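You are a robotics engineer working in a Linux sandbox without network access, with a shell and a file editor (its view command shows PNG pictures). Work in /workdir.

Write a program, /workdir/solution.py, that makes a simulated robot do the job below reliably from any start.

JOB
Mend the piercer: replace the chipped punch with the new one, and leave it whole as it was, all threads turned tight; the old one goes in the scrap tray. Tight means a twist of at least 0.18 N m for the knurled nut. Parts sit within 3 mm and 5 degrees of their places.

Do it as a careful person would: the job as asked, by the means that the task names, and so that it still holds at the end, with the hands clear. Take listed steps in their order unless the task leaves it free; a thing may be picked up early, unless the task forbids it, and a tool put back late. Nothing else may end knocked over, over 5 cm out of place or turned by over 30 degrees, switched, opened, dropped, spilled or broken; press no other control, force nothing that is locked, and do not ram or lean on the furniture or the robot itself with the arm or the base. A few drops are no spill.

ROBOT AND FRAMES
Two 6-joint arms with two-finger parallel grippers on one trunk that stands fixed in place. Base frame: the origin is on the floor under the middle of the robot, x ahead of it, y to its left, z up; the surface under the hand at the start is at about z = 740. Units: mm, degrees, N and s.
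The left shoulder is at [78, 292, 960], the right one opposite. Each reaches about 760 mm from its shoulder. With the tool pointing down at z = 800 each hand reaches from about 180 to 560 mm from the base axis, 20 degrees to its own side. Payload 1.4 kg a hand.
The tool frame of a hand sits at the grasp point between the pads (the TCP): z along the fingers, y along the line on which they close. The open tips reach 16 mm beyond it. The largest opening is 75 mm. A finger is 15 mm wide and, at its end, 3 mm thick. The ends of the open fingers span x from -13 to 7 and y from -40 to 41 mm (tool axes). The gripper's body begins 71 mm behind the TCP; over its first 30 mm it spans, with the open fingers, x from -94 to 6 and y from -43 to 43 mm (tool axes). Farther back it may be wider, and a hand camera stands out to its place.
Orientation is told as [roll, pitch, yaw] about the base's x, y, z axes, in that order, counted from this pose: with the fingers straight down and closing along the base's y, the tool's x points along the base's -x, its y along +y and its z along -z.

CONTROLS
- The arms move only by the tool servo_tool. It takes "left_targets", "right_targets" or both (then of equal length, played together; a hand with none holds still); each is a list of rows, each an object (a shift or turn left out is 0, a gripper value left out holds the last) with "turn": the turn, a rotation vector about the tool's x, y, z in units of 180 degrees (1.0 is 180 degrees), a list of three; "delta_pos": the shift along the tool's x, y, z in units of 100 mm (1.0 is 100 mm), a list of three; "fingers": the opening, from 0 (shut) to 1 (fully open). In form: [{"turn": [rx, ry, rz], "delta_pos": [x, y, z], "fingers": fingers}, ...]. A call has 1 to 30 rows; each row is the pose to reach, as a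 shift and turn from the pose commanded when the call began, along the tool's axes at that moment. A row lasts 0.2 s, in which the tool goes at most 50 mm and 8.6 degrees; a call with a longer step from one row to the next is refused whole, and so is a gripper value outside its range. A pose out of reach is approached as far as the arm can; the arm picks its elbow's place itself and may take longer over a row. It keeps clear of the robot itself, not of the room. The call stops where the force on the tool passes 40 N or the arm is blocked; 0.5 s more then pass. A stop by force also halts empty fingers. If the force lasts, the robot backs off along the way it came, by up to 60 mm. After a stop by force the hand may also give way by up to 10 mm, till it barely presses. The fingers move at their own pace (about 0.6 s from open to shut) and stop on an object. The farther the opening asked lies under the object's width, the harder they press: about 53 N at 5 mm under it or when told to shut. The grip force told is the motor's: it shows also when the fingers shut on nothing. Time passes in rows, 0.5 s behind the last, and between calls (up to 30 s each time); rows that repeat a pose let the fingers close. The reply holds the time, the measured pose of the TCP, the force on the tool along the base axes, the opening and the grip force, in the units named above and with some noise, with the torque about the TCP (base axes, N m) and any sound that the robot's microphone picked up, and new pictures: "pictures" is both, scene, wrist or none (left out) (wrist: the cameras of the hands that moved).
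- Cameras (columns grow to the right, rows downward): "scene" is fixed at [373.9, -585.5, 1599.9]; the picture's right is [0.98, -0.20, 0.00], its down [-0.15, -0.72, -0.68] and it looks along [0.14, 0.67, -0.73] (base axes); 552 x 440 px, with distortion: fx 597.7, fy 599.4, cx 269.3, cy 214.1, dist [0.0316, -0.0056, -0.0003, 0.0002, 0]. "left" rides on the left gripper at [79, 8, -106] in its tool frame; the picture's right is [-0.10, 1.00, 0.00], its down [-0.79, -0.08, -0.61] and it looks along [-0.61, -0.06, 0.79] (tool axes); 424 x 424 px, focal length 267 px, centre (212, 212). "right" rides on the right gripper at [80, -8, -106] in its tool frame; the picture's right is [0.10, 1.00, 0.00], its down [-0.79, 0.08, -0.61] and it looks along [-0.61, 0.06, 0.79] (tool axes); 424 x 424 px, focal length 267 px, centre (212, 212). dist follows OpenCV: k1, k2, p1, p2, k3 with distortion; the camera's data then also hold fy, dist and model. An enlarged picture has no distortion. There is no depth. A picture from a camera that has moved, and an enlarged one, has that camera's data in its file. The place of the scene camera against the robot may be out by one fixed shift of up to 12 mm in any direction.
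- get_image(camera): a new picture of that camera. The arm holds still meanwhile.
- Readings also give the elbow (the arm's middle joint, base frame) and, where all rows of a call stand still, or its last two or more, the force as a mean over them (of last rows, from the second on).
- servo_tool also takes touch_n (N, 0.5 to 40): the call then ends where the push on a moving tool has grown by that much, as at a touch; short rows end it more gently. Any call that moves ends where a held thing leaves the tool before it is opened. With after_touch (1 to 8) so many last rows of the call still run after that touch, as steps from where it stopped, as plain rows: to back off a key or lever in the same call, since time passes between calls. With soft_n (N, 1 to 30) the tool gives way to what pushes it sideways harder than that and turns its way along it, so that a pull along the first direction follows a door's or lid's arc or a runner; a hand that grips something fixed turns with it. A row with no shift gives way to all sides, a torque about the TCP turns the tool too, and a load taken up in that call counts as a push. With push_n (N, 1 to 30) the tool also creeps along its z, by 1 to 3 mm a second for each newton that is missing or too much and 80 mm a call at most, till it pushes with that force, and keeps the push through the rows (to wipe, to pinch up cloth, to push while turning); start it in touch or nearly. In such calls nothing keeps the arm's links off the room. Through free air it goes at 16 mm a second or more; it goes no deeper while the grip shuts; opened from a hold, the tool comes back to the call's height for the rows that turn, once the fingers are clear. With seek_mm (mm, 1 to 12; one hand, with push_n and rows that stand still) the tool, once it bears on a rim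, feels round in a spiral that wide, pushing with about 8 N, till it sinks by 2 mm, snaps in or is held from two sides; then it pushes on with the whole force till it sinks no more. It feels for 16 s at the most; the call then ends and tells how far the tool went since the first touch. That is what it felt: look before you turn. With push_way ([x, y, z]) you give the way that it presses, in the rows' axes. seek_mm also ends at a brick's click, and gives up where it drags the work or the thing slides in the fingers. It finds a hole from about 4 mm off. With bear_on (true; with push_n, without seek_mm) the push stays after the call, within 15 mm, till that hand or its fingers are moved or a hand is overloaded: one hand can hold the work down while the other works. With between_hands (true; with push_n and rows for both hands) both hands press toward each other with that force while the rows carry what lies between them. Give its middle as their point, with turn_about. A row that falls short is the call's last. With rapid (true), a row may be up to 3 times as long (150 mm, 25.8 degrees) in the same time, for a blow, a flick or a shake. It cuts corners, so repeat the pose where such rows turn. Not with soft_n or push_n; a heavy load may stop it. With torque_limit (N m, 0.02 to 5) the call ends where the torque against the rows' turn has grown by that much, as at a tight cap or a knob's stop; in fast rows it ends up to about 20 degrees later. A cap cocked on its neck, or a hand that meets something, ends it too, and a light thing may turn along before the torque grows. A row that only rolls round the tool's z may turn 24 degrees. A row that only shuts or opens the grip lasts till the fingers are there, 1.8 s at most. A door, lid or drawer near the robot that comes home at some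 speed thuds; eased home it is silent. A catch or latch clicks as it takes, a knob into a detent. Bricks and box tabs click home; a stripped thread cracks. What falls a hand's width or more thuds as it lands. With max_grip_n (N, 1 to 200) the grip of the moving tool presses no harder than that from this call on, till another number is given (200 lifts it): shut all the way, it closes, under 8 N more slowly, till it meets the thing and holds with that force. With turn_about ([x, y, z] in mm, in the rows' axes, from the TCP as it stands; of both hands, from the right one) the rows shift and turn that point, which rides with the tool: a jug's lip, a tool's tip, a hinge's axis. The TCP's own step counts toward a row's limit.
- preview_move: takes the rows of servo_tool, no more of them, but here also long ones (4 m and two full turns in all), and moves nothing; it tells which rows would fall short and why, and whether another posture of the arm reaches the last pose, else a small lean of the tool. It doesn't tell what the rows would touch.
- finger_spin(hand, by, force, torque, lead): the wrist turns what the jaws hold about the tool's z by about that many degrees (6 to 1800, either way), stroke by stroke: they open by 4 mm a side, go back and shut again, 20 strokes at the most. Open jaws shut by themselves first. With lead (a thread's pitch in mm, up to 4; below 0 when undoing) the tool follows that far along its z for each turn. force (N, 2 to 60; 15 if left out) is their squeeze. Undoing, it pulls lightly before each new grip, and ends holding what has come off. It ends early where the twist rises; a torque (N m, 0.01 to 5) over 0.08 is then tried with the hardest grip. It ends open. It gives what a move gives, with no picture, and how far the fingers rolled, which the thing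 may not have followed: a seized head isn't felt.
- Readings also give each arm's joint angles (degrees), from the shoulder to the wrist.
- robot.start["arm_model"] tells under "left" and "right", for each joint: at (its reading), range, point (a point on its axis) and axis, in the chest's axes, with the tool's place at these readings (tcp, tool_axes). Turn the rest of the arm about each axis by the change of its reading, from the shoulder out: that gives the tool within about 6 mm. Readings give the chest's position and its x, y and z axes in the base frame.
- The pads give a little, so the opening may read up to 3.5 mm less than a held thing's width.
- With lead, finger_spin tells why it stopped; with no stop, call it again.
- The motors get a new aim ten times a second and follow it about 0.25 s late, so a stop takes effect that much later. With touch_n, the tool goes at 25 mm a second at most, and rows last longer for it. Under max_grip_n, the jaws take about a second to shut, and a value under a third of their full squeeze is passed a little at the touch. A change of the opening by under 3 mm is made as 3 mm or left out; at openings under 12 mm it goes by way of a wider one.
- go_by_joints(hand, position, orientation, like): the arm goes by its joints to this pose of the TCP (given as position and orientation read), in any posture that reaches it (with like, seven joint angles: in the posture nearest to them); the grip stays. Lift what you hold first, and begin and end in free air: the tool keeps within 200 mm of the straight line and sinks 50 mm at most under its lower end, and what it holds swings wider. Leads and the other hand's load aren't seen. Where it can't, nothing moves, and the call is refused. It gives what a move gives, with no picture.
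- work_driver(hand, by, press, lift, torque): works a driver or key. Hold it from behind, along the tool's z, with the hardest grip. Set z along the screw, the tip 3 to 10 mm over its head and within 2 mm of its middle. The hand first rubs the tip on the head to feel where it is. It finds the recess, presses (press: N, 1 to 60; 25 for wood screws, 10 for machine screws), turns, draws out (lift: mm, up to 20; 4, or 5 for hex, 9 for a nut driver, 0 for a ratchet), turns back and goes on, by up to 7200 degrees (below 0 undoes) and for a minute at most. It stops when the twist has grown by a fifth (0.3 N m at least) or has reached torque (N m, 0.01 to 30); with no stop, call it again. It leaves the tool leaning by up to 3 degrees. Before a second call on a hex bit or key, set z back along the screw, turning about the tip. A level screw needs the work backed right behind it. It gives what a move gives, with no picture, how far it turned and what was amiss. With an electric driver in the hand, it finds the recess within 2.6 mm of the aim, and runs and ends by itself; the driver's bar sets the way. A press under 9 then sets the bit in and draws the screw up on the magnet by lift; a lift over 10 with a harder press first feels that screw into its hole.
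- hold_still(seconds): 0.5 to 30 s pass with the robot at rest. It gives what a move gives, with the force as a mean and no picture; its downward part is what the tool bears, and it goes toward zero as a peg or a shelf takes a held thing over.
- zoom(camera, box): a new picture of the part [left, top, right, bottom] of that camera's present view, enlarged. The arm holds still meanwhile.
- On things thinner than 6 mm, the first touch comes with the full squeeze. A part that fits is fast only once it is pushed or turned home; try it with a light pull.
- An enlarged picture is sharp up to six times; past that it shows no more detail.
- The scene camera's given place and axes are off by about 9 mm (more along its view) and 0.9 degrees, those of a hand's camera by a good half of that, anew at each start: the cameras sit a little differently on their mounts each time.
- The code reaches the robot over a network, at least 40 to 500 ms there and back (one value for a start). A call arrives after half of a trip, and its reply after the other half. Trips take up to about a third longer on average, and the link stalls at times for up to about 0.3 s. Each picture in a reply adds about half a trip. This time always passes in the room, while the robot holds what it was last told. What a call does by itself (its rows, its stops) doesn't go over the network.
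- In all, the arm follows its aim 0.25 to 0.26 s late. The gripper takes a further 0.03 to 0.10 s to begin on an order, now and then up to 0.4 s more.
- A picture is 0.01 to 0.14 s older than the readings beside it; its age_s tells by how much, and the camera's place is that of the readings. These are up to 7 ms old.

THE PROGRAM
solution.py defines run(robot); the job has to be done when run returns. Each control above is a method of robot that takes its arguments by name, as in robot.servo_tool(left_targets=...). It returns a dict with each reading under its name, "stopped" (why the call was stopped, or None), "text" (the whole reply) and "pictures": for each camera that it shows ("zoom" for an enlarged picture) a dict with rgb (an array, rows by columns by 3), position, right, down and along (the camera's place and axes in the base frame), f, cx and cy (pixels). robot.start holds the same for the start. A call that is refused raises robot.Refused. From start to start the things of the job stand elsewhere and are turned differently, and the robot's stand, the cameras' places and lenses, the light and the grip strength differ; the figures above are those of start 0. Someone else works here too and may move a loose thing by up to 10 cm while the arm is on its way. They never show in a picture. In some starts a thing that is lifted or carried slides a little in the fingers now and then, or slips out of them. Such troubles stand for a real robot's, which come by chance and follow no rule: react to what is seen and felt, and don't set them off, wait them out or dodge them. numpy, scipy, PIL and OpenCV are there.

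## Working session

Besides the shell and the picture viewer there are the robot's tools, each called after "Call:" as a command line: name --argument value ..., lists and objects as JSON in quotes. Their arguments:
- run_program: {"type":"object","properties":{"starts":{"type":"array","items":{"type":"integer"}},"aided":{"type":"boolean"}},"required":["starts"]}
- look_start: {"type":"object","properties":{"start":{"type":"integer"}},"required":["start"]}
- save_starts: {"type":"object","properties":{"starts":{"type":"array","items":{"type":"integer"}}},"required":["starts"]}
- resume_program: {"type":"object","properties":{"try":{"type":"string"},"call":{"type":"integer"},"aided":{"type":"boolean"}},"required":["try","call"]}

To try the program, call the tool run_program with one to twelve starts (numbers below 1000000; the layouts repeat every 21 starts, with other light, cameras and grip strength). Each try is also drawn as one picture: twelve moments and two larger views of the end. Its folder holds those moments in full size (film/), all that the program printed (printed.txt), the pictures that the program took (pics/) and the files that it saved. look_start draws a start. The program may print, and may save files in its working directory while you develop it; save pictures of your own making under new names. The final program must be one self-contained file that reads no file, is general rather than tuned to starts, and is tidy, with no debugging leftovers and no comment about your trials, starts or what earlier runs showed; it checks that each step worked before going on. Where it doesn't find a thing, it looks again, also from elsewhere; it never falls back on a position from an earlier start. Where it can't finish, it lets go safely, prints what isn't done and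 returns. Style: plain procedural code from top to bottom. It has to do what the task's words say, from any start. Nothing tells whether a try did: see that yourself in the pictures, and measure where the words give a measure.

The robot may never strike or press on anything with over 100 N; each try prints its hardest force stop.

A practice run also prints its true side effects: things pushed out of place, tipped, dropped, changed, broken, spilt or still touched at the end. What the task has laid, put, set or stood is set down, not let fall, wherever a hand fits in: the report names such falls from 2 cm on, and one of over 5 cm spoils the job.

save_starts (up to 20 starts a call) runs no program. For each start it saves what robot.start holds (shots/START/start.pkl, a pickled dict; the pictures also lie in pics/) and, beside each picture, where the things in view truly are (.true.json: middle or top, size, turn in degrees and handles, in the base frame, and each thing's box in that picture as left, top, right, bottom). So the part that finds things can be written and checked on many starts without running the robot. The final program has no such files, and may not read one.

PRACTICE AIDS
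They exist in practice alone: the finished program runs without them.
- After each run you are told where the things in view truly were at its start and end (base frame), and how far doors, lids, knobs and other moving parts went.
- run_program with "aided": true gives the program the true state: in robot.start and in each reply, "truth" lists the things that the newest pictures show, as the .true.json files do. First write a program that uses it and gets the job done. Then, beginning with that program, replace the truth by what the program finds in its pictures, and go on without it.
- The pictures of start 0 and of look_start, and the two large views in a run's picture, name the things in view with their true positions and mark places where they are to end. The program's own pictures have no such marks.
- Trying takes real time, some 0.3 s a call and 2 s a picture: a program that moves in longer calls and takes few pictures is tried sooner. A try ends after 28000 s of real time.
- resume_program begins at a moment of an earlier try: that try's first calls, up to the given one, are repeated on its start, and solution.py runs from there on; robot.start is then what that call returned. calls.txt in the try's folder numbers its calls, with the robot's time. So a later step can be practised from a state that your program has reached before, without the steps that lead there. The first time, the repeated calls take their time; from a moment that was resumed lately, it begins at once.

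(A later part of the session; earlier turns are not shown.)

```bash
cd /workdir && ls && cat dev/mk.sh && cat src/10_head.py src/20_shapes.py
```

```text
__pycache__
dev
mine
pics
runs
shots
solution.py
src
start0
#!/bin/bash
# mk.sh [experiment]: builds solution.py
cd /workdir; if [ -z "$1" ]; then cat src/*.py > solution.py; else cat src/*.py dev/harness.py dev/$1.py > solution.py; fi; python3 -m py_compile solution.py
"""Mends the piercer: nuts off, plate off, punch changed, plate on, nuts on and tight.

Lengths are in mm. Poses are 4 x 4 matrices. Unless a name says otherwise they are in the bench frame: its origin
lies on the board under the middle of the punch holder, y runs along the holder and z points up.
"""
import cv2
import numpy as np
from scipy.spatial import ConvexHull
from scipy.spatial.transform import Rotation

HANDS = ('left', 'right')
FINGERS_DOWN = np.diag([-1.0, 1.0, -1.0])
UP = np.array([0.0, 0.0, 1.0])

WOOD, PAINT, STEEL, BRASS = (122, 88, 62), (195, 142, 22), (142, 139, 128), (160, 120, 38)
BLACK, RUST, RED = (42, 41, 40), (120, 66, 44), (170, 50, 38)

now = {}


# ---------------------------------------------------------------- poses

def turn(vector):
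    return cv2.Rodrigues(np.array(vector, float))[0]


def turn_vector(axes):
    return Rotation.from_matrix(axes).as_rotvec()


def frame(position=(0, 0, 0), axes=None):
    pose = np.eye(4)
    pose[:3, 3] = position
    if axes is not None:
        pose[:3, :3] = axes
    return pose


def upright(x, y, z=0.0, yaw=0.0):
    return frame((x, y, z), turn(UP * np.radians(yaw)))


def inverse(pose):
    return frame(-pose[:3, :3].T @ pose[:3, 3], pose[:3, :3].T)


def carry(pose, points):
    return np.asarray(points, float) @ pose[:3, :3].T + pose[:3, 3]


def nudge(pose, step):
    """Shifts and turns a pose along its own axes."""
    return pose @ frame(step[:3], turn(step[3:]))


def gap(pose, other):
    """The step that nudges pose to other."""
    between = inverse(pose) @ other
    return np.r_[between[:3, 3], turn_vector(between[:3, :3])]


def outer_gap(pose, other):
    """The shift and turn from pose to other, along the axes that both are told in."""
    return np.r_[other[:3, 3] - pose[:3, 3], turn_vector(other[:3, :3] @ pose[:3, :3].T)]


def raised(pose, height):
    return frame(UP * height) @ pose


def unit(vectors):
    return vectors / np.maximum(np.linalg.norm(vectors, axis=-1, keepdims=True), 1e-9)


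def yaw_of(pose):
    return np.degrees(np.arctan2(-pose[0, 1], pose[1, 1]))


def lean_of(pose):
    return np.degrees(np.arccos(np.clip(pose[2, 2], -1, 1)))


def spread(*sizes):
    """A covariance from three sizes in mm and three in degrees."""
    return np.diag(np.r_[sizes[:3], np.radians(sizes[3:])] ** 2)


def firm(*sizes):
    return np.linalg.inv(spread(*sizes))


# ---------------------------------------------------------------- shapes of the parts and of the hand

def line(start, end, step):
    """Points along a straight edge, each with the edge's direction."""
    start, end = np.array(start, float), np.array(end, float)
    count = max(1, int(np.linalg.norm(end - start) / step + 0.37))
    share = (np.arange(count)[:, None] + 0.5) / count
    return np.c_[start + share * (end - start), np.tile(unit(end - start), (count, 1))]


def ring(y, z, radius, step):
    count = max(10, int(2 * np.pi * radius / step + 0.37))
    angle = np.arange(count) * 2 * np.pi / count
    cos, sin = np.cos(angle), np.sin(angle)
    return np.c_[radius * cos, y + radius * sin, z + 0 * cos, -sin, cos, 0 * cos]


def hull(corners, colour, edges=(), holes=()):
    planes = np.unique(np.round(ConvexHull(corners).equations, 7), axis=0)
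    return dict(planes=planes, colour=colour, holes=holes, edges=np.vstack([np.zeros((0, 6)), *edges]))


def slab(width, length, bottom, top, colour, corner=0.5, holes=()):
    """A plate with cut corners and with round holes, given as (y, radius), on its middle line."""
    x, y = width / 2, length / 2
    rim = [(x, corner - y), (x, y - corner), (x - corner, y), (corner - x, y)]
    rim += [(-a, -b) for a, b in rim]
    edges = [line((*a, z), (*b, z), 4.0 if abs(a[1] - b[1]) > 60 else 2.0)
             for a, b in zip(rim, rim[1:] + rim[:1]) for z in (bottom, top) if np.hypot(*np.subtract(a, b)) > 3]
    return hull([(*spot, z) for spot in rim for z in (bottom, top)], colour, edges, holes)


def lathe(profile, colour, rims, y=0.0, step=2.0):
    """A turned shape from (radius, z) pairs; rims picks the pairs that show as edges."""
    edges = [ring(y, profile[k][1], profile[k][0], step) for k in rims]
    return dict(profile=profile, colour=colour, y=y, step=step, edges=np.vstack([np.zeros((0, 6)), *edges]))


def finger_tips(opening):
    solids = []
    for side in (-1, 1):
        corners = np.array([(6, 0, 16), (-6.7, 0, 16), (-41.4, 1.35, -25), (6, 1.35, -25),
                            (6, 2.7, 16), (-6.7, 2.7, 16), (-41.4, 3.5, -25), (6, 10, -25)])
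        corners[:, 1] = side * (corners[:, 1] + opening / 2)
        edges = [line(corners[0], corners[1], 1.0), line(corners[1], corners[2], 2.0), line(corners[0], corners[4], 0.45),
                 line(corners[4], (corners[4] + corners[7]) / 2, 1.0)]
        solids.append(hull(corners, BLACK, edges))
    return solids


def gripper(opening):
    """The gripper, a little oversize, for what it hides."""
    tip = [(6.5, -0.3, 17), (-7.5, -0.3, 17), (6.5, 3.5, 17), (-7.5, 3.5, 17), (6.5, 10, -15), (6.5, -0.3, -71), (-84, -0.3, -71)]
    root = [(6.5, 0, -3), (6.5, 7, -3), (-23, 0, -3), (6.5, 0, -71), (6.5, 48, -71), (-84, 0, -71), (-84, 48, -71)]
    solids = [hull([(x, side * (y + opening / 2), z) for x, y, z in part], BLACK) for side in (-1, 1) for part in (tip, root)]
    return solids + [hull([(x, y, z) for x in (-94, 9) for y in (-60, 60) for z in (-62, -100)], BLACK)]


STUDS, POCKETS = (-84.0, 84.0), (-36.0, 0.0, 36.0)
POCKET_FLOOR, BLOCK_TOP, PLATE_TOP, STUD_TOP, PUNCH_TOP = 12.0, 20.0, 30.0, 46.0, 68.0

HOLDER = ([slab(80.1, 210.2, 0, 11.1, PAINT), slab(71, 199.2, 11.1, BLOCK_TOP, STEEL, 2, [(y, 12.8) for y in POCKETS])]
          + [lathe([(12.8, 12), (12.8, BLOCK_TOP)], STEEL, [1], y) for y in POCKETS]
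          + [lathe([(3.2, BLOCK_TOP), (3.2, STUD_TOP), (0, STUD_TOP)], STEEL, [1], y) for y in STUDS]
          + [lathe([(12, 12), (12, 19.5), (8.8, 19.5), (8.8, 49.6), (2, 55.2), (2, 67.8), (0, 67.8)], BLACK, [1, 3, 5], y) for y in (-36, 36)])
PLATE_HOLES = [(y, 9.7) for y in POCKETS] + [(y, 4.5) for y in STUDS]
PLATE = [slab(43.6, 196.2, 0, 10, STEEL, 3, PLATE_HOLES)] + [lathe([(radius, 0), (radius, 10)], STEEL, [1], y) for y, radius in PLATE_HOLES]
NUT = [lathe([(4, 0), (8, 0), (8, 4.55), (12.67, 4.55), (12.67, 15), (4, 15), (4, 0)], BRASS, [1, 3, 4, 5], step=1.2)]
NEW_PUNCH = [lathe([(0, 0), (12, 0), (12, 7.5), (8.8, 7.5), (8.8, 44), (7.5, 50), (7.5, 56), (0, 56)], STEEL, [1, 2, 6], step=1.5)]
OLD_PUNCH = [lathe([(0, 0), (12, 0), (12, 7.5), (8.7, 7.5), (8.7, 44), (7.3, 51), (0, 51)], RUST, [1, 2], step=1.5)]
```

```bash
cd /workdir && cat src/30_sight.py src/40_arm.py
```

```text
# ---------------------------------------------------------------- fitting shapes to the edges in a picture

def outline(solids, eye):
    """All edge points of the solids, with the sides of the turned ones as the eye sees them."""
    found = [solid['edges'] for solid in solids]
    for solid in solids:
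        profile = solid.get('profile', [])
        for (r0, z0), (r1, z1) in zip(profile, profile[1:]):
            if z1 - z0 < 2.5:
                continue
            x, y = eye[0], eye[1] - solid['y']
            grazing = (r0 + (r1 - r0) / (z1 - z0) * (eye[2] - z0)) / np.hypot(x, y)
            if abs(grazing) < 1:
                for angle in np.arctan2(y, x) + np.array([-1, 1]) * np.arccos(grazing):
                    cos, sin = np.cos(angle), np.sin(angle)
                    found.append(line((r0 * cos, solid['y'] + r0 * sin, z0), (r1 * cos, solid['y'] + r1 * sin, z1), solid['step']))
    return np.vstack(found)


def surface_hits(solid, eye, rays):
    """For each surface of a solid: how far each ray goes to it, and how level it is there."""
    if 'planes' in solid:
        normals, offsets = solid['planes'][:, :3], solid['planes'][:, 3]
        slope = rays @ normals.T
        far = -(normals @ eye + offsets) / np.where(np.abs(slope) < 1e-9, 1e-9, slope)
        entry = np.where(slope <= -1e-9, far, -np.inf)
        depth = entry.max(1)
        hit = (depth > 0) & (depth < np.where(slope > -1e-9, far, np.inf).min(1))
        spot = eye + np.where(hit, depth, 0)[:, None] * rays
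        for y, radius in solid['holes']:
            hit &= np.hypot(spot[:, 0], spot[:, 1] - y) > radius
        return [(np.where(hit, depth, np.inf), np.abs(normals[entry.argmax(1), 2]))]
    eye, hits = eye - (0, solid['y'], 0), []
    for (r0, z0), (r1, z1) in zip(solid['profile'], solid['profile'][1:]):
        if z0 == z1:
            depth = (z0 - eye[2]) / (rays[:, 2] + 1e-12)
            radius = np.hypot(*(eye[:2] + depth[:, None] * rays[:, :2]).T)
            hits.append((np.where((depth > 0) & ((radius - r0) * (radius - r1) <= 0), depth, np.inf), 1.0))
            continue
        taper = (r1 - r0) / (z1 - z0)
        base, grow = r0 + taper * (eye[2] - z0), taper * rays[:, 2]
        a = (rays[:, :2] ** 2).sum(1) - grow ** 2 + 1e-12
        b = rays[:, :2] @ eye[:2] - base * grow
        square = b * b - a * (eye[:2] @ eye[:2] - base * base)
        for sign in (-1, 1):
            depth = (sign * np.sqrt(np.abs(square)) - b) / a
            z = eye[2] + depth * rays[:, 2]
            hit = (square > 0) & (depth > 0) & ((z - z0) * (z - z1) <= 0)
            hits.append((np.where(hit, depth, np.inf), abs(taper) / np.hypot(1, taper)))
    return hits


def cast(things, rays):
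    """What each ray meets first among things, given as (solids, pose in the camera): depth, colour and index."""
    nearest, which = np.full(len(rays), np.inf), np.full(len(rays), -1)
    colour = np.tile(np.array(WOOD, float), (len(rays), 1))
    for index, (solids, pose) in enumerate(things):
        eye, local = inverse(pose)[:3, 3], rays @ pose[:3, :3]
        for solid in solids:
            for depth, level in surface_hits(solid, eye, local):
                nearer = depth < nearest
                if nearer.any():
                    nearest[nearer], which[nearer] = depth[nearer], index
                    colour[nearer] = np.broadcast_to(0.6 + 0.4 * level, depth.shape)[nearer, None] * solid['colour']
    return nearest, colour, which


def project(picture, points):
    return points[..., :2] / np.maximum(points[..., 2:], 1.0) * picture['f'] + (picture['cx'] - 0.5, picture['cy'] - 0.5)


def rays_through(picture, pixels):
    return np.c_[(pixels - (picture['cx'] - 0.5, picture['cy'] - 0.5)) / picture['f'], np.ones(len(pixels))]


def in_picture(picture, points, border=4):
    pixels, size = project(picture, points), np.array(picture['rgb'].shape[1::-1])
    return (points[..., 2] > 30) & (pixels > border).all(-1) & (pixels < size - 1 - border).all(-1)


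def sample(image, pixels):
    flat = pixels.reshape(len(pixels), -1, 2).astype(np.float32)
    return cv2.remap(image, flat, None, cv2.INTER_LINEAR, borderMode=cv2.BORDER_REPLICATE).reshape(*pixels.shape[:-1], -1)


def smooth(picture, blur):
    return cv2.GaussianBlur(picture['rgb'].astype(np.float32), (0, 0), blur)


def visible_edges(picture, things, others):
    """The edge points of things that should show: their places in the camera, normals and changes of colour."""
    points, ahead = [], []
    for solids, pose in things:
        samples = outline(solids, inverse(pose)[:3, 3])
        points.append(carry(pose, samples[:, :3]))
        ahead.append(carry(pose, samples[:, :3] + 0.1 * samples[:, 3:]))
    points, ahead = np.vstack(points), np.vstack(ahead)
    inside = in_picture(picture, points)
    points, pixels = points[inside], project(picture, points[inside])
    along = unit(project(picture, ahead[inside]) - pixels)
    normal = np.c_[-along[:, 1], along[:, 0]]
    side = np.clip(0.4 * picture['f'] / points[:, 2:], 0.6, 3) * normal
    depth, colour, _ = cast(things + others, rays_through(picture, np.vstack([pixels - side, pixels, pixels + side])))
    depth, colour = np.split(depth, 3), np.split(colour, 3)
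    contrast = colour[2] - colour[0]
    shows = (depth[1] > points[:, 2] - 1.0) & (np.linalg.norm(contrast, axis=1) > 12)
    return points[shows], normal[shows], unit(contrast[shows])


def response(change, contrast):
    """How strong a change of colour is, counted only as far as it is the expected one."""
    agree = np.maximum((change * contrast).sum(-1), 0)
    return agree * (agree / (np.linalg.norm(change, axis=-1) + 1e-6)) ** 2


def nearby_edges(image, pixels, normal, contrast, reach):
    """The three best edges along each normal: their offsets in pixels and their weights."""
    offsets = np.arange(-reach - 1, reach + 1.01, 0.5)
    across = pixels[:, None] + offsets[:, None] * normal[:, None]
    along = np.c_[normal[:, 1], -normal[:, 0]][:, None]
    profile = np.mean([sample(image, across + step * along) for step in (-1.2, 0, 1.2)], 0)
    strength = response(profile[:, 2:] - profile[:, :-2], contrast[:, None])
    before, middle, after = strength[:, :-2], strength[:, 1:-1], strength[:, 2:]
    peak = np.where((middle > before) & (middle >= after), middle, 0)
    place = offsets[2:-2] + np.where(peak > 0, 0.25 * (before - after) / np.minimum(before + after - 2 * middle, -1e-6), 0)
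    best = np.argsort(-peak, axis=1)[:, :3]
    peak = np.take_along_axis(peak, best, 1)
    return np.take_along_axis(place, best, 1), peak ** 2 / (peak ** 2 + 25)


def placed(group, pose):
    return [(solids, pose @ within) for solids, within in group]


def likely_shifts(picture, group, pose, others, reach, count):
    """The pose, moved across the picture by up to reach mm to where its edges match best."""
    points, normal, contrast = visible_edges(picture, placed(group, pose), others)
    if len(points) < 10:
        return [pose]
    scale = picture['f'] / points[:, 2].mean()
    stride = max(1.5, reach * scale / 14)
    steps = np.arange(-reach * scale, reach * scale + 0.1, stride)
    grid = project(picture, points)[:, None, None] + np.stack(np.meshgrid(steps, steps), -1)
    image, side = smooth(picture, stride), stride * normal[:, None, None]
    strength = response(sample(image, grid + side) - sample(image, grid - side), contrast[:, None, None])
    score = (strength / (strength + 10)).mean(0).astype(np.float32)
    rows, columns = np.nonzero(score >= cv2.dilate(score, np.ones((3, 3))))
    best = np.argsort(-score[rows, columns])[:count]
    return [frame((steps[columns[k]] / scale, steps[rows[k]] / scale, 0)) @ pose for k in best]


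def snap(picture, group, pose, others, prior, firmness, widths):
    """Draws a pose onto the picture's edges, within ever narrower widths in pixels."""
    image = smooth(picture, 0.7)
    for width in widths:
        points, normal, contrast = visible_edges(picture, placed(group, pose), others)
        if len(points) < 12:
            return dict(pose=pose, score=0.0, count=0, information=np.zeros((6, 6)))
        offset, strength = nearby_edges(image, project(picture, points), normal, contrast, 2.5 * width + 1)
        by_shift = np.c_[normal, -(normal * points[:, :2]).sum(1) / points[:, 2]] * (picture['f'] / points[:, 2:]) @ pose[:3, :3]
        slope = np.c_[by_shift, np.cross(carry(inverse(pose), points), by_shift)]
        step = np.zeros(6)
        for _ in range(4):
            match = strength * np.exp(-0.5 * ((offset - (slope @ step)[:, None]) / width) ** 2)
            weight = match / (match.sum(1, keepdims=True) + 0.15) / (2 * width) ** 2
            information = slope.T @ (slope * weight.sum(1)[:, None])
            step = np.linalg.solve(information + firmness, slope.T @ (weight * offset).sum(1) - firmness @ gap(prior, pose))
        pose = nudge(pose, step)
    return dict(pose=pose, score=match.max(1).mean(), count=len(points), information=information)


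def fit(picture, group, guess, others, firmness, reach=0.0, tries=2):
    """Fits a rigid group, given as (solids, pose within the group), near a guess of its pose in the camera.

    The score tells what share of its edges was found.
    """
    starts = likely_shifts(picture, group, guess, others, reach, tries) if reach else [guess]
    fits = [snap(picture, group, start, others, guess, firmness, (6, 4, 2.5, 1.5, 1.0)) for start in starts]
    return snap(picture, group, max(fits, key=lambda found: found['score'])['pose'], others, guess, firmness, (1.0, 1.0))


# ---------------------------------------------------------------- the arms

JOINTS = [0, 1, 3, 4, 5, 6]
RUN_UP = np.radians([0.5, 1.2, 0.8, -0.8, 0.8, 0.8])


def read_pose(hand):
    reading = now['reading']
    axes = Rotation.from_euler('xyz', reading[hand + '_orientation'], degrees=True).as_matrix() @ FINGERS_DOWN
    return frame(reading[hand + '_position'], axes)


def opening(hand):
    return now['reading'][hand + '_gripper_width']


def set_up_arm(hand, start):
    model, chest = start['arm_model'][hand], np.array(start['chest position'])
    now[hand] = dict(
        name=hand, at=np.radians(model['at'])[JOINTS], limits=np.radians(model['range'])[JOINTS],
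        points=np.array(model['point'])[JOINTS] + chest, axes=unit(np.array(model['axis'])[JOINTS]),
        tool=frame(model['tcp'] + chest, turn(turn_vector(np.transpose(model['tool_axes'])))),
        errors=np.zeros(6), play=np.zeros(6), way=np.zeros(6), held=None,
        lag=np.radians([[-0.35, -1.4, -0.35, -0.35, -0.45, -0.45], [0.35, 0.9, 0.25, 0.35, 0.45, 0.45]]))
    now[hand]['aim'] = read_pose(hand)


def forward(hand, joints):
    """The tool's pose in the base frame at these joint angles, and its change with each of them."""
    arm, moved = now[hand], np.eye(4)
    points, axes = np.empty((6, 3)), np.empty((6, 3))
    for k, (point, axis) in enumerate(zip(arm['points'], arm['axes'])):
        points[k], axes[k] = carry(moved, point), moved[:3, :3] @ axis
        swing = turn(axis * (joints[k] - arm['at'][k]))
        moved = moved @ frame(point - swing @ point, swing)
    pose = moved @ arm['tool']
    return pose, np.vstack([np.cross(axes, pose[:3, 3] - points).T, axes.T])


def backward(hand, pose, joints):
    """The joint angles nearest to those given that put the tool at a pose of the base frame, and what is missed."""
    weights, joints = np.array([1, 1, 1, 200, 200, 200]), joints.copy()
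    for _ in range(40):
        reached, slopes = forward(hand, joints)
        missed, slopes = outer_gap(reached, pose) * weights, slopes * weights[:, None]
        if np.abs(missed).max() < 0.01:
            break
        step = np.linalg.solve(slopes.T @ slopes + 20 * np.eye(6), slopes.T @ missed)
        joints += step * min(1, 0.35 / np.abs(step).max())
        joints[2] = max(joints[2], np.radians(16))
    return joints, np.abs(missed).max()


def read_joints(hand):
    return backward(hand, read_pose(hand), np.radians(now['reading'][hand + '_joint angles'])[JOINTS])[0]


def tool_pose(hand):
    """Where the tool truly is: the reading, corrected by what the hand's camera has seen of the holder."""
    arm = now[hand]
    return inverse(arm['bench']) @ forward(hand, read_joints(hand) + arm['errors'] + arm['play'])[0]


def joints_for(hand, pose, near):
    """The joint readings at which the tool truly has this pose, and what is missed."""
    arm = now[hand]
    off = arm['errors'] + arm['play']
    joints, missed = backward(hand, arm['bench'] @ pose, near + off)
    return joints - off, missed


def learn_arm(hand, seen, doubt):
    """Takes in a sighting of the tool's true pose, with its covariance along the bench's axes.

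    It refines the joints' lasting errors and the bench's place before this arm; the rest is put down to play.
    """
    arm, joints = now[hand], read_joints(hand)
    bench_axes = np.kron(np.eye(2), arm['bench'][:3, :3])
    looseness = np.diag(np.radians([0.25, 0.25, 0.35, 0.35, 0.25, 0.25]) ** 2)
    doubt = bench_axes @ doubt @ bench_axes.T
    pose, slopes = forward(hand, joints + arm['errors'])
    by_bench = np.zeros((6, 4))
    by_bench[:3, :3], by_bench[:, 3] = np.eye(3), np.r_[np.cross(UP, pose[:3, 3] - arm['bench'][:3, 3]), UP]
    by_all, noise = np.c_[slopes, -by_bench], slopes @ looseness @ slopes.T + doubt
    gain = arm['doubt'] @ by_all.T @ np.linalg.inv(by_all @ arm['doubt'] @ by_all.T + noise + spread(0.5, 0.5, 0.5, 0.2, 0.2, 0.2))
    change = gain @ outer_gap(pose, arm['bench'] @ seen)
    arm['doubt'] = arm['doubt'] - gain @ by_all @ arm['doubt']
    arm['errors'] = arm['errors'] + change[:6]
    arm['bench'] = nudge(frame(change[6:9]) @ arm['bench'], np.r_[0, 0, 0, UP * change[9]])
    pose, slopes = forward(hand, joints + arm['errors'])
    arm['play'] = looseness @ slopes.T @ np.linalg.solve(noise, outer_gap(pose, arm['bench'] @ seen))


def between(start, end, stride, angle):
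    """Even steps from start to end, of at most stride mm and angle degrees."""
    step = gap(start, end)
    count = int(np.ceil(max(1, np.linalg.norm(step[:3]) / stride, np.degrees(np.linalg.norm(step[3:])) / angle)))
    return [nudge(start, step * k / count) for k in range(1, count + 1)]


def send(hand, aims, width=None, **options):
    """Plays aims, poses of the base frame, one a row; says whether they were played to the end."""
    arm = now[hand]
    aims = [pose for start, end in zip([arm['aim']] + aims, aims) for pose in between(start, end, 48, 8.4)]
    fingers = {} if width is None else {'fingers': float(np.clip(width / 75, 0, 1))}
    for first in range(0, len(aims), 30):
        part = aims[first:first + 30]
        steps = [gap(arm['aim'], pose) for pose in part]
        rows = [{'delta_pos': (step[:3] / 100).tolist(), 'turn': (step[3:] / np.pi).tolist(), **fingers} for step in steps]
        now['reading'] = now['robot'].servo_tool(**{hand + '_targets': rows}, **options)
        arm['aim'] = part[-1]
        if now['reading']['stopped']:
            arm['aim'], arm['way'] = read_pose(hand), np.zeros(6)
            return False
    return True


def follow(hand, poses, width=None, rest=1, free=True, **options):
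    """Leads the tool through true poses, one a row, aiming each joint ahead by the lag that its friction causes.

    A free move touches nothing, so it also teaches those lags.
    """
    arm = now[hand]
    joints = turning = first = read_joints(hand)
    aims, way = [], arm['way']
    for pose in poses:
        joints = joints_for(hand, pose, joints)[0]
        moving = np.abs(joints - turning) > np.radians(0.15)
        way, turning = np.where(moving, np.sign(joints - turning), way), np.where(moving, joints, turning)
        lag = arm['lag'][0] + (arm['lag'][1] - arm['lag'][0]) * (way + 1) / 2
        aims.append(forward(hand, joints + lag)[0])
    arm['way'] = way
    done = send(hand, aims + aims[-1:] * rest, width, **options)
    if done and free:
        short = np.clip(joints - read_joints(hand), -0.006, 0.006) * (np.abs(joints - first) > np.radians(1.5))
        arm['lag'] += 0.25 * short * np.array([way < 0, way > 0])
    return done


def move(hand, *poses, stride=30.0, **options):
    """Goes through true poses in straight lines, and eases off toward the last."""
    stops = [tool_pose(hand), *poses]
    path = [pose for start, end in zip(stops, stops[1:]) for pose in between(start, end, stride, 7)]
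    ease = gap(path[-1], ([stops[0]] + path)[-2])
    if np.linalg.norm(ease[:3]) > 6 or np.linalg.norm(ease[3:]) > np.radians(3):
        path[-1:] = [nudge(path[-1], ease * share) for share in (0.5, 0.25, 0.08, 0)]
    return follow(hand, path, **options)


def set_fingers(hand, width, **options):
    return send(hand, [now[hand]['aim']], width, **options)


def hand_pose(point, yaw, tilt):
    """The tool pose that has the middle of the fingertips at a point, facing yaw and leaning forward by tilt."""
    axes = turn(UP * np.radians(yaw)) @ turn((0, -np.radians(tilt), 0)) @ FINGERS_DOWN
    return frame(np.asarray(point, float) - axes @ (0, 0, 16), axes)


def heading(hand, point):
    """The yaw that faces from the hand's shoulder to a point."""
    arm = now[hand]
    x, y, _ = np.asarray(point, float) - carry(inverse(arm['bench']), arm['points'][0])
    return np.degrees(np.arctan2(y, x))


def slack(hand, pose):
    """By how many degrees the joint that is nearest to its end stays off it at a pose; negative if out of reach."""
    arm = now[hand]
    side = np.sign(arm['axes'][0][2])
    facing = heading(hand, pose[:3, 3])
    near = np.radians([side * facing, 50, 65, 50, 90, side * ((facing - yaw_of(pose) + 180) % 360 - 180)])
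    joints, missed = joints_for(hand, pose, near)
    if missed > 0.5:
        return -missed
    return min(np.degrees(joints - arm['limits'][:, 0]).min(), np.degrees(arm['limits'][:, 1] - joints).min(), (np.degrees(joints[2]) - 18) / 2)
```

```bash
cd /workdir && cat src/50_look.py dev/harness.py dev/e6.py dev/tile.py
```

```text
# ---------------------------------------------------------------- looking

def camera_in_tool(hand, picture):
    """The camera's given pose in the tool frame, from a picture that came with the present reading."""
    axes = turn(turn_vector(np.c_[picture['right'], picture['down'], picture['along']]))
    return inverse(read_pose(hand)) @ frame(picture['position'], axes)


def take_picture(hand, points=None):
    """A picture of the hand's camera; with points of the tool frame, enlarged to show just them."""
    arm, robot = now[hand], now['robot']
    now['reading'] = robot.hold_still(seconds=0.5)
    if points is None:
        return robot.get_image(camera=hand)['pictures'][hand]
    pixels = project(arm['lens'], carry(inverse(arm['camera']), points))
    size = np.array(arm['lens']['rgb'].shape[1::-1])
    half = np.clip(np.ptp(pixels, axis=0).max() / 2, size.min() / 8, size.min() / 2)
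    middle = np.clip((pixels.min(0) + pixels.max(0)) / 2, half, size - half)
    return robot.zoom(camera=hand, box=[int(edge) for edge in np.r_[middle - half, middle + half]])['pictures']['zoom']


def find_fingertips(hand):
    """Finds how the camera truly sits on the hand, from the open fingertips in its picture."""
    arm = now[hand]
    picture = take_picture(hand, [(x, y, z) for x, z in ((20, 25), (-40, -10)) for y in (-56, 56)])
    tips, given = [(finger_tips(opening(hand)), np.eye(4))], inverse(arm['camera'])
    fits = [fit(picture, tips, frame((0, 0, depth)) @ given, [], firm(6, 6, 6, 0.03, 0.03, 0.03), 12) for depth in (-10, 0, 10)]
    best = max(fits, key=lambda found: found['score'])
    if best['score'] > 0.55:
        arm['camera'] = inverse(best['pose'])
    return best['score'] > 0.55


def fixed_group():
    """The holder with the parts that sit on it."""
    return [(HOLDER, np.eye(4))] + [(thing['solids'], thing['pose']) for thing in now['things'].values() if thing['place'] == 'holder']


def in_front(hand, leave_out=None):
    """The gripper and what it holds, in the camera's frame."""
    arm = now[hand]
    tool = inverse(arm['camera'])
    things = [(gripper(opening(hand)), tool)]
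    if arm['held'] and arm['held'] != leave_out:
        thing = now['things'][arm['held']]
        things.append((thing['solids'], tool @ thing['grip']))
    return things


def bench_in_camera(hand):
    return inverse(tool_pose(hand) @ now[hand]['camera'])


def sight_holder(hand, picture, doubt=6.0):
    """Corrects the hand's pose by the holder as a picture shows it; doubt is how far off the pose may be."""
    firmness = firm(2 * doubt, 2 * doubt, 2 * doubt, doubt / 4, doubt / 4, doubt / 4)
    found = fit(picture, fixed_group(), bench_in_camera(hand), in_front(hand), firmness, 1.5 * doubt, 2 if doubt < 10 else 5)
    if found['score'] < 0.45 or found['count'] < 80:
        return False
    seen = inverse(now[hand]['camera'] @ found['pose'])
    lever = np.eye(6)
    lever[:3, 3:] = np.cross(np.eye(3), seen[:3, 3]).T
    learn_arm(hand, seen, lever @ np.linalg.inv(found['information'] + firmness) @ lever.T)
    return True


def look(hand, doubt=6.0):
    picture = take_picture(hand)
    return picture if sight_holder(hand, picture, doubt) else None


def likeness(picture, colour):
    """How much each pixel's hue is like that of a colour, from 0 to 1."""
    shares = smooth(picture, 0.8) + 6
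    shares = shares / shares.sum(2, keepdims=True) - np.divide(colour, sum(colour))
    return np.exp(-0.5 * (shares ** 2).sum(2) / 0.07 ** 2).astype(np.float32)


def search_holder(hand, picture):
    """Searches a wide view for the holder's yellow rim round its grey top, and puts the bench frame there."""
    arm = now[hand]
    camera = arm['bench'] @ tool_pose(hand) @ arm['camera']
    rim = [(x, y, 8) for x in (-39, 39) for y in range(-100, 101, 10)] + [(x, y, 8) for x in range(-30, 31, 10) for y in (-103, 103)]
    top = [(x, y, 25) for x in (-18, 18) for y in range(-70, 71, 14)]
    yellow = cv2.GaussianBlur(cv2.dilate(likeness(picture, PAINT), np.ones((7, 7))), (0, 0), 2)
    grey = cv2.GaussianBlur(likeness(picture, STEEL), (0, 0), 2)
    spots = np.array([(x, y, arm['bench'][2, 3]) for x in range(380, 680, 5) for y in range(-300, 300, 5)], float)
    tries = []
    for yaw in range(-45, 46, 3):
        score = 1.0
        for image, points in ((yellow, rim), (grey, top)):
            seen = carry(inverse(camera), spots[:, None] + carry(upright(0, 0, 0, yaw), points))
            score = score * (sample(image, project(picture, seen))[..., 0] * in_picture(picture, seen)).mean(1)
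        tries.append((score.max(), yaw, spots[score.argmax()]))
    _, yaw, spot = max(tries, key=lambda tried: tried[0])
    arm['bench'] = upright(*spot, yaw)
    return sight_holder(hand, picture, 16)



# ======== dev harness
import pickle as _pk, copy as _cp, traceback as _tb, sys as _sys, time as _time
_LOG=[]; _OUT=open('log.txt','w'); _N=[0]; _SNAP={}
np.set_printoptions(precision=2,suppress=True,linewidth=220)
def dbg(*a):
    print('[%d t%.0f]'%(_N[0],now['reading']['t'] if 'reading' in now else 0),*a,file=_OUT,flush=True)
def snapshot(name=''):
    _SNAP[_N[0]]=_cp.deepcopy({k:v for k,v in now.items() if k!='robot'}); dbg('SNAP',name)
class _Spy:
    def __init__(s,r): s._r=r; s.start=r.start; s.Refused=r.Refused
    def __getattr__(s,n):
        f=getattr(s._r,n)
        def g(**kw):
            r=f(**kw); _N[0]+=1
            if r.get('stopped'): dbg('STOPPED',n,r['stopped'])
            extra=[l for l in r['text'].split('\n') if l and not l.startswith(('t:','left_','right_','chest','left joints','right joints')) and 'an f, cx' not in l]
            if extra: dbg('TEXT',extra)
            _LOG.append((n,{k:v for k,v in kw.items() if not k.endswith('targets')},{k:v for k,v in r.items() if k not in('pictures','text')}))
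            return r
        return g
def draw(picture,things,others=(),scale=2):
    im=cv2.resize(picture['rgb'][:,:,::-1],None,fx=scale,fy=scale,interpolation=cv2.INTER_CUBIC)
    pts,_,_=visible_edges(picture,things,list(others))
    for p in (project(picture,pts)+0.5)*scale-0.5: cv2.circle(im,(int(p[0]*16),int(p[1]*16)),12,(0,255,0),-1,cv2.LINE_AA,4)
    return im
_fit=fit; _FITS=[]
def _name(group):
    for k,v in globals().items():
        if v is group[0][0] and k.isupper(): return k
    return 'other'
def fit(picture,group,guess,others,firmness,reach=0.0,tries=2):
    f=_fit(picture,group,guess,others,firmness,reach,tries)
    g=gap(guess,f['pose']); g[3:]*=57.3
    dbg('  fit#%d'%len(_FITS),_name(group),'sc %.2f n %d'%(f['score'],f['count']),g.round(1))
    _FITS.append(dict(call=_N[0],name=_name(group),picture=picture,group=group,guess=guess,others=others,firmness=firmness,reach=reach,tries=tries,found=f))
    return f
def _wrap(body):
    def run(robot):
        try: body(_Spy(robot))
        except Exception: _tb.print_exc(file=_OUT); print(_tb.format_exc()[-600:])
        _pk.dump(dict(log=_LOG,fits=_FITS,snap=_SNAP),open('log.pkl','wb')); _OUT.flush()
    return run
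def restore(robot,run,call):
    now.update(_pk.load(open(f'/workdir/runs/{run}/log.pkl','rb'))['snap'][call]); now['robot']=robot; now['reading']=robot.start; _N[0]=call
    for t in now['things'].values(): t['solids']=globals()[t['shape']] if 'shape' in t else t['solids']
def begin(robot):
    now.update(robot=robot, reading=robot.start)
    now['things']={'plate':dict(solids=PLATE,place='holder',pose=upright(0,0,20)),'old':dict(solids=OLD_PUNCH,place='holder',pose=upright(0,0,12)),
      'nutL':dict(solids=NUT,place='holder',pose=upright(0,84,30)),'nutR':dict(solids=NUT,place='holder',pose=upright(0,-84,30))}
    for hand in HANDS:
        set_up_arm(hand,robot.start); arm=now[hand]
        arm['lens']=robot.start['pictures'][hand]; arm['camera']=camera_in_tool(hand,arm['lens'])
        arm['bench']=upright(500,0,752); arm['doubt']=np.diag(np.r_[np.radians([1.5,3,3,4,2,2]),40,40,6,np.radians(10)]**2)
    for hand,s in (('right',-1),('left',1)):
        move(hand,hand_pose((-190,s*330,215),-s*10,0))
    for hand,s in (('right',-1),('left',1)):
        move(hand,hand_pose((-110,s*90,200),-s*15,4))
        dbg('tips',find_fingertips(hand))
        dbg('holder',search_holder(hand,take_picture(hand)),now[hand]['bench'][:3,3],np.degrees(now[hand]['errors']))
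        if s<0: move(hand,hand_pose((-190,s*330,215),-s*10,0))
def err(hand,goal):
    e=outer_gap(goal,tool_pose(hand)); e[3:]*=57.3; return e.round(1)
def body(robot):
    begin(robot)
    hand='left'; nut=now['things']['nutL']; hd=heading(hand,(0,84,0)); tilt=15
    for yaw in (hd,hd+55,hd-55):
        g=hand_pose((0,84,80),yaw,tilt); dbg('slack',slack(hand,g))
        move(hand,g,width=44); dbg('err',err(hand,g)); look(hand,12); dbg('err',err(hand,g),now[hand]['bench'][:3,3],np.degrees(now[hand]['errors']),np.degrees(now[hand]['play']))
    snapshot('above')
    z=34.5
    for k in range(12):
        g=hand_pose((0,84,z),hd-55,tilt)
        move(hand,g,stride=10); dbg('err',err(hand,g)); pic=look(hand); dbg('err',err(hand,g))
        B=bench_in_camera(hand)
        f=fit(pic,[(NUT,np.eye(4))],B@nut['pose'],in_front(hand)+placed([x for x in fixed_group() if x[1] is not nut['pose']],B),firm(.5,.5,5,1,1,.01))
        nut['pose']=inverse(B)@f['pose']; dbg('NUT',nut['pose'][:3,3])
        z=nut['pose'][2,3]+4.5; g=hand_pose((0,84,z),hd-55,tilt)
        move(hand,g,stride=10); dbg('err',err(hand,g))
        set_fingers(hand,0,max_grip_n=40); r=now['reading']; dbg('grip',opening(hand),r['left_finger_force'],err(hand,g))
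        follow(hand,[hand_pose((0,84,z),y,tilt) for y in np.linspace(hd-55,hd+55,17)[1:]],free=False); r=now['reading']
        dbg('turned',err(hand,hand_pose((0,84,z),hd+55,tilt)),opening(hand),r['left_force'],r['left_wrist_torque'])
        set_fingers(hand,44)
        follow(hand,[hand_pose((0,84,z),y,tilt) for y in np.linspace(hd+55,hd-50,15)[1:]])
        snapshot()
run=_wrap(body)
import cv2,sys,numpy as np,os
def tile(ims,cols,size=None,labels=None):
    if size is None: size=(max(i.shape[1] for i in ims),max(i.shape[0] for i in ims))
    out=[]
    for k,i in enumerate(ims):
        s=min(size[0]/i.shape[1],size[1]/i.shape[0])
        j=cv2.resize(i,None,fx=s,fy=s,interpolation=cv2.INTER_AREA if s<1 else cv2.INTER_CUBIC) if abs(s-1)>1e-6 else i
        c=np.zeros((size[1],size[0],3),np.uint8); j=j[:size[1],:size[0]]; c[:j.shape[0],:j.shape[1]]=j
        if labels: cv2.putText(c,str(labels[k]),(4,16),0,0.5,(0,255,255),1,cv2.LINE_AA)
        out.append(c)
    while len(out)%cols: out.append(np.zeros_like(out[0]))
    return np.vstack([np.hstack(out[r:r+cols]) for r in range(0,len(out),cols)])
if __name__=='__main__':
    cols=int(sys.argv[1]); sz=int(sys.argv[2]); f=sys.argv[3:]
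    cv2.imwrite('/workdir/mine/a.png',tile([cv2.imread(x) for x in f],cols,(sz,sz) if sz else None,[os.path.basename(x)[:-4] for x in f]))
```

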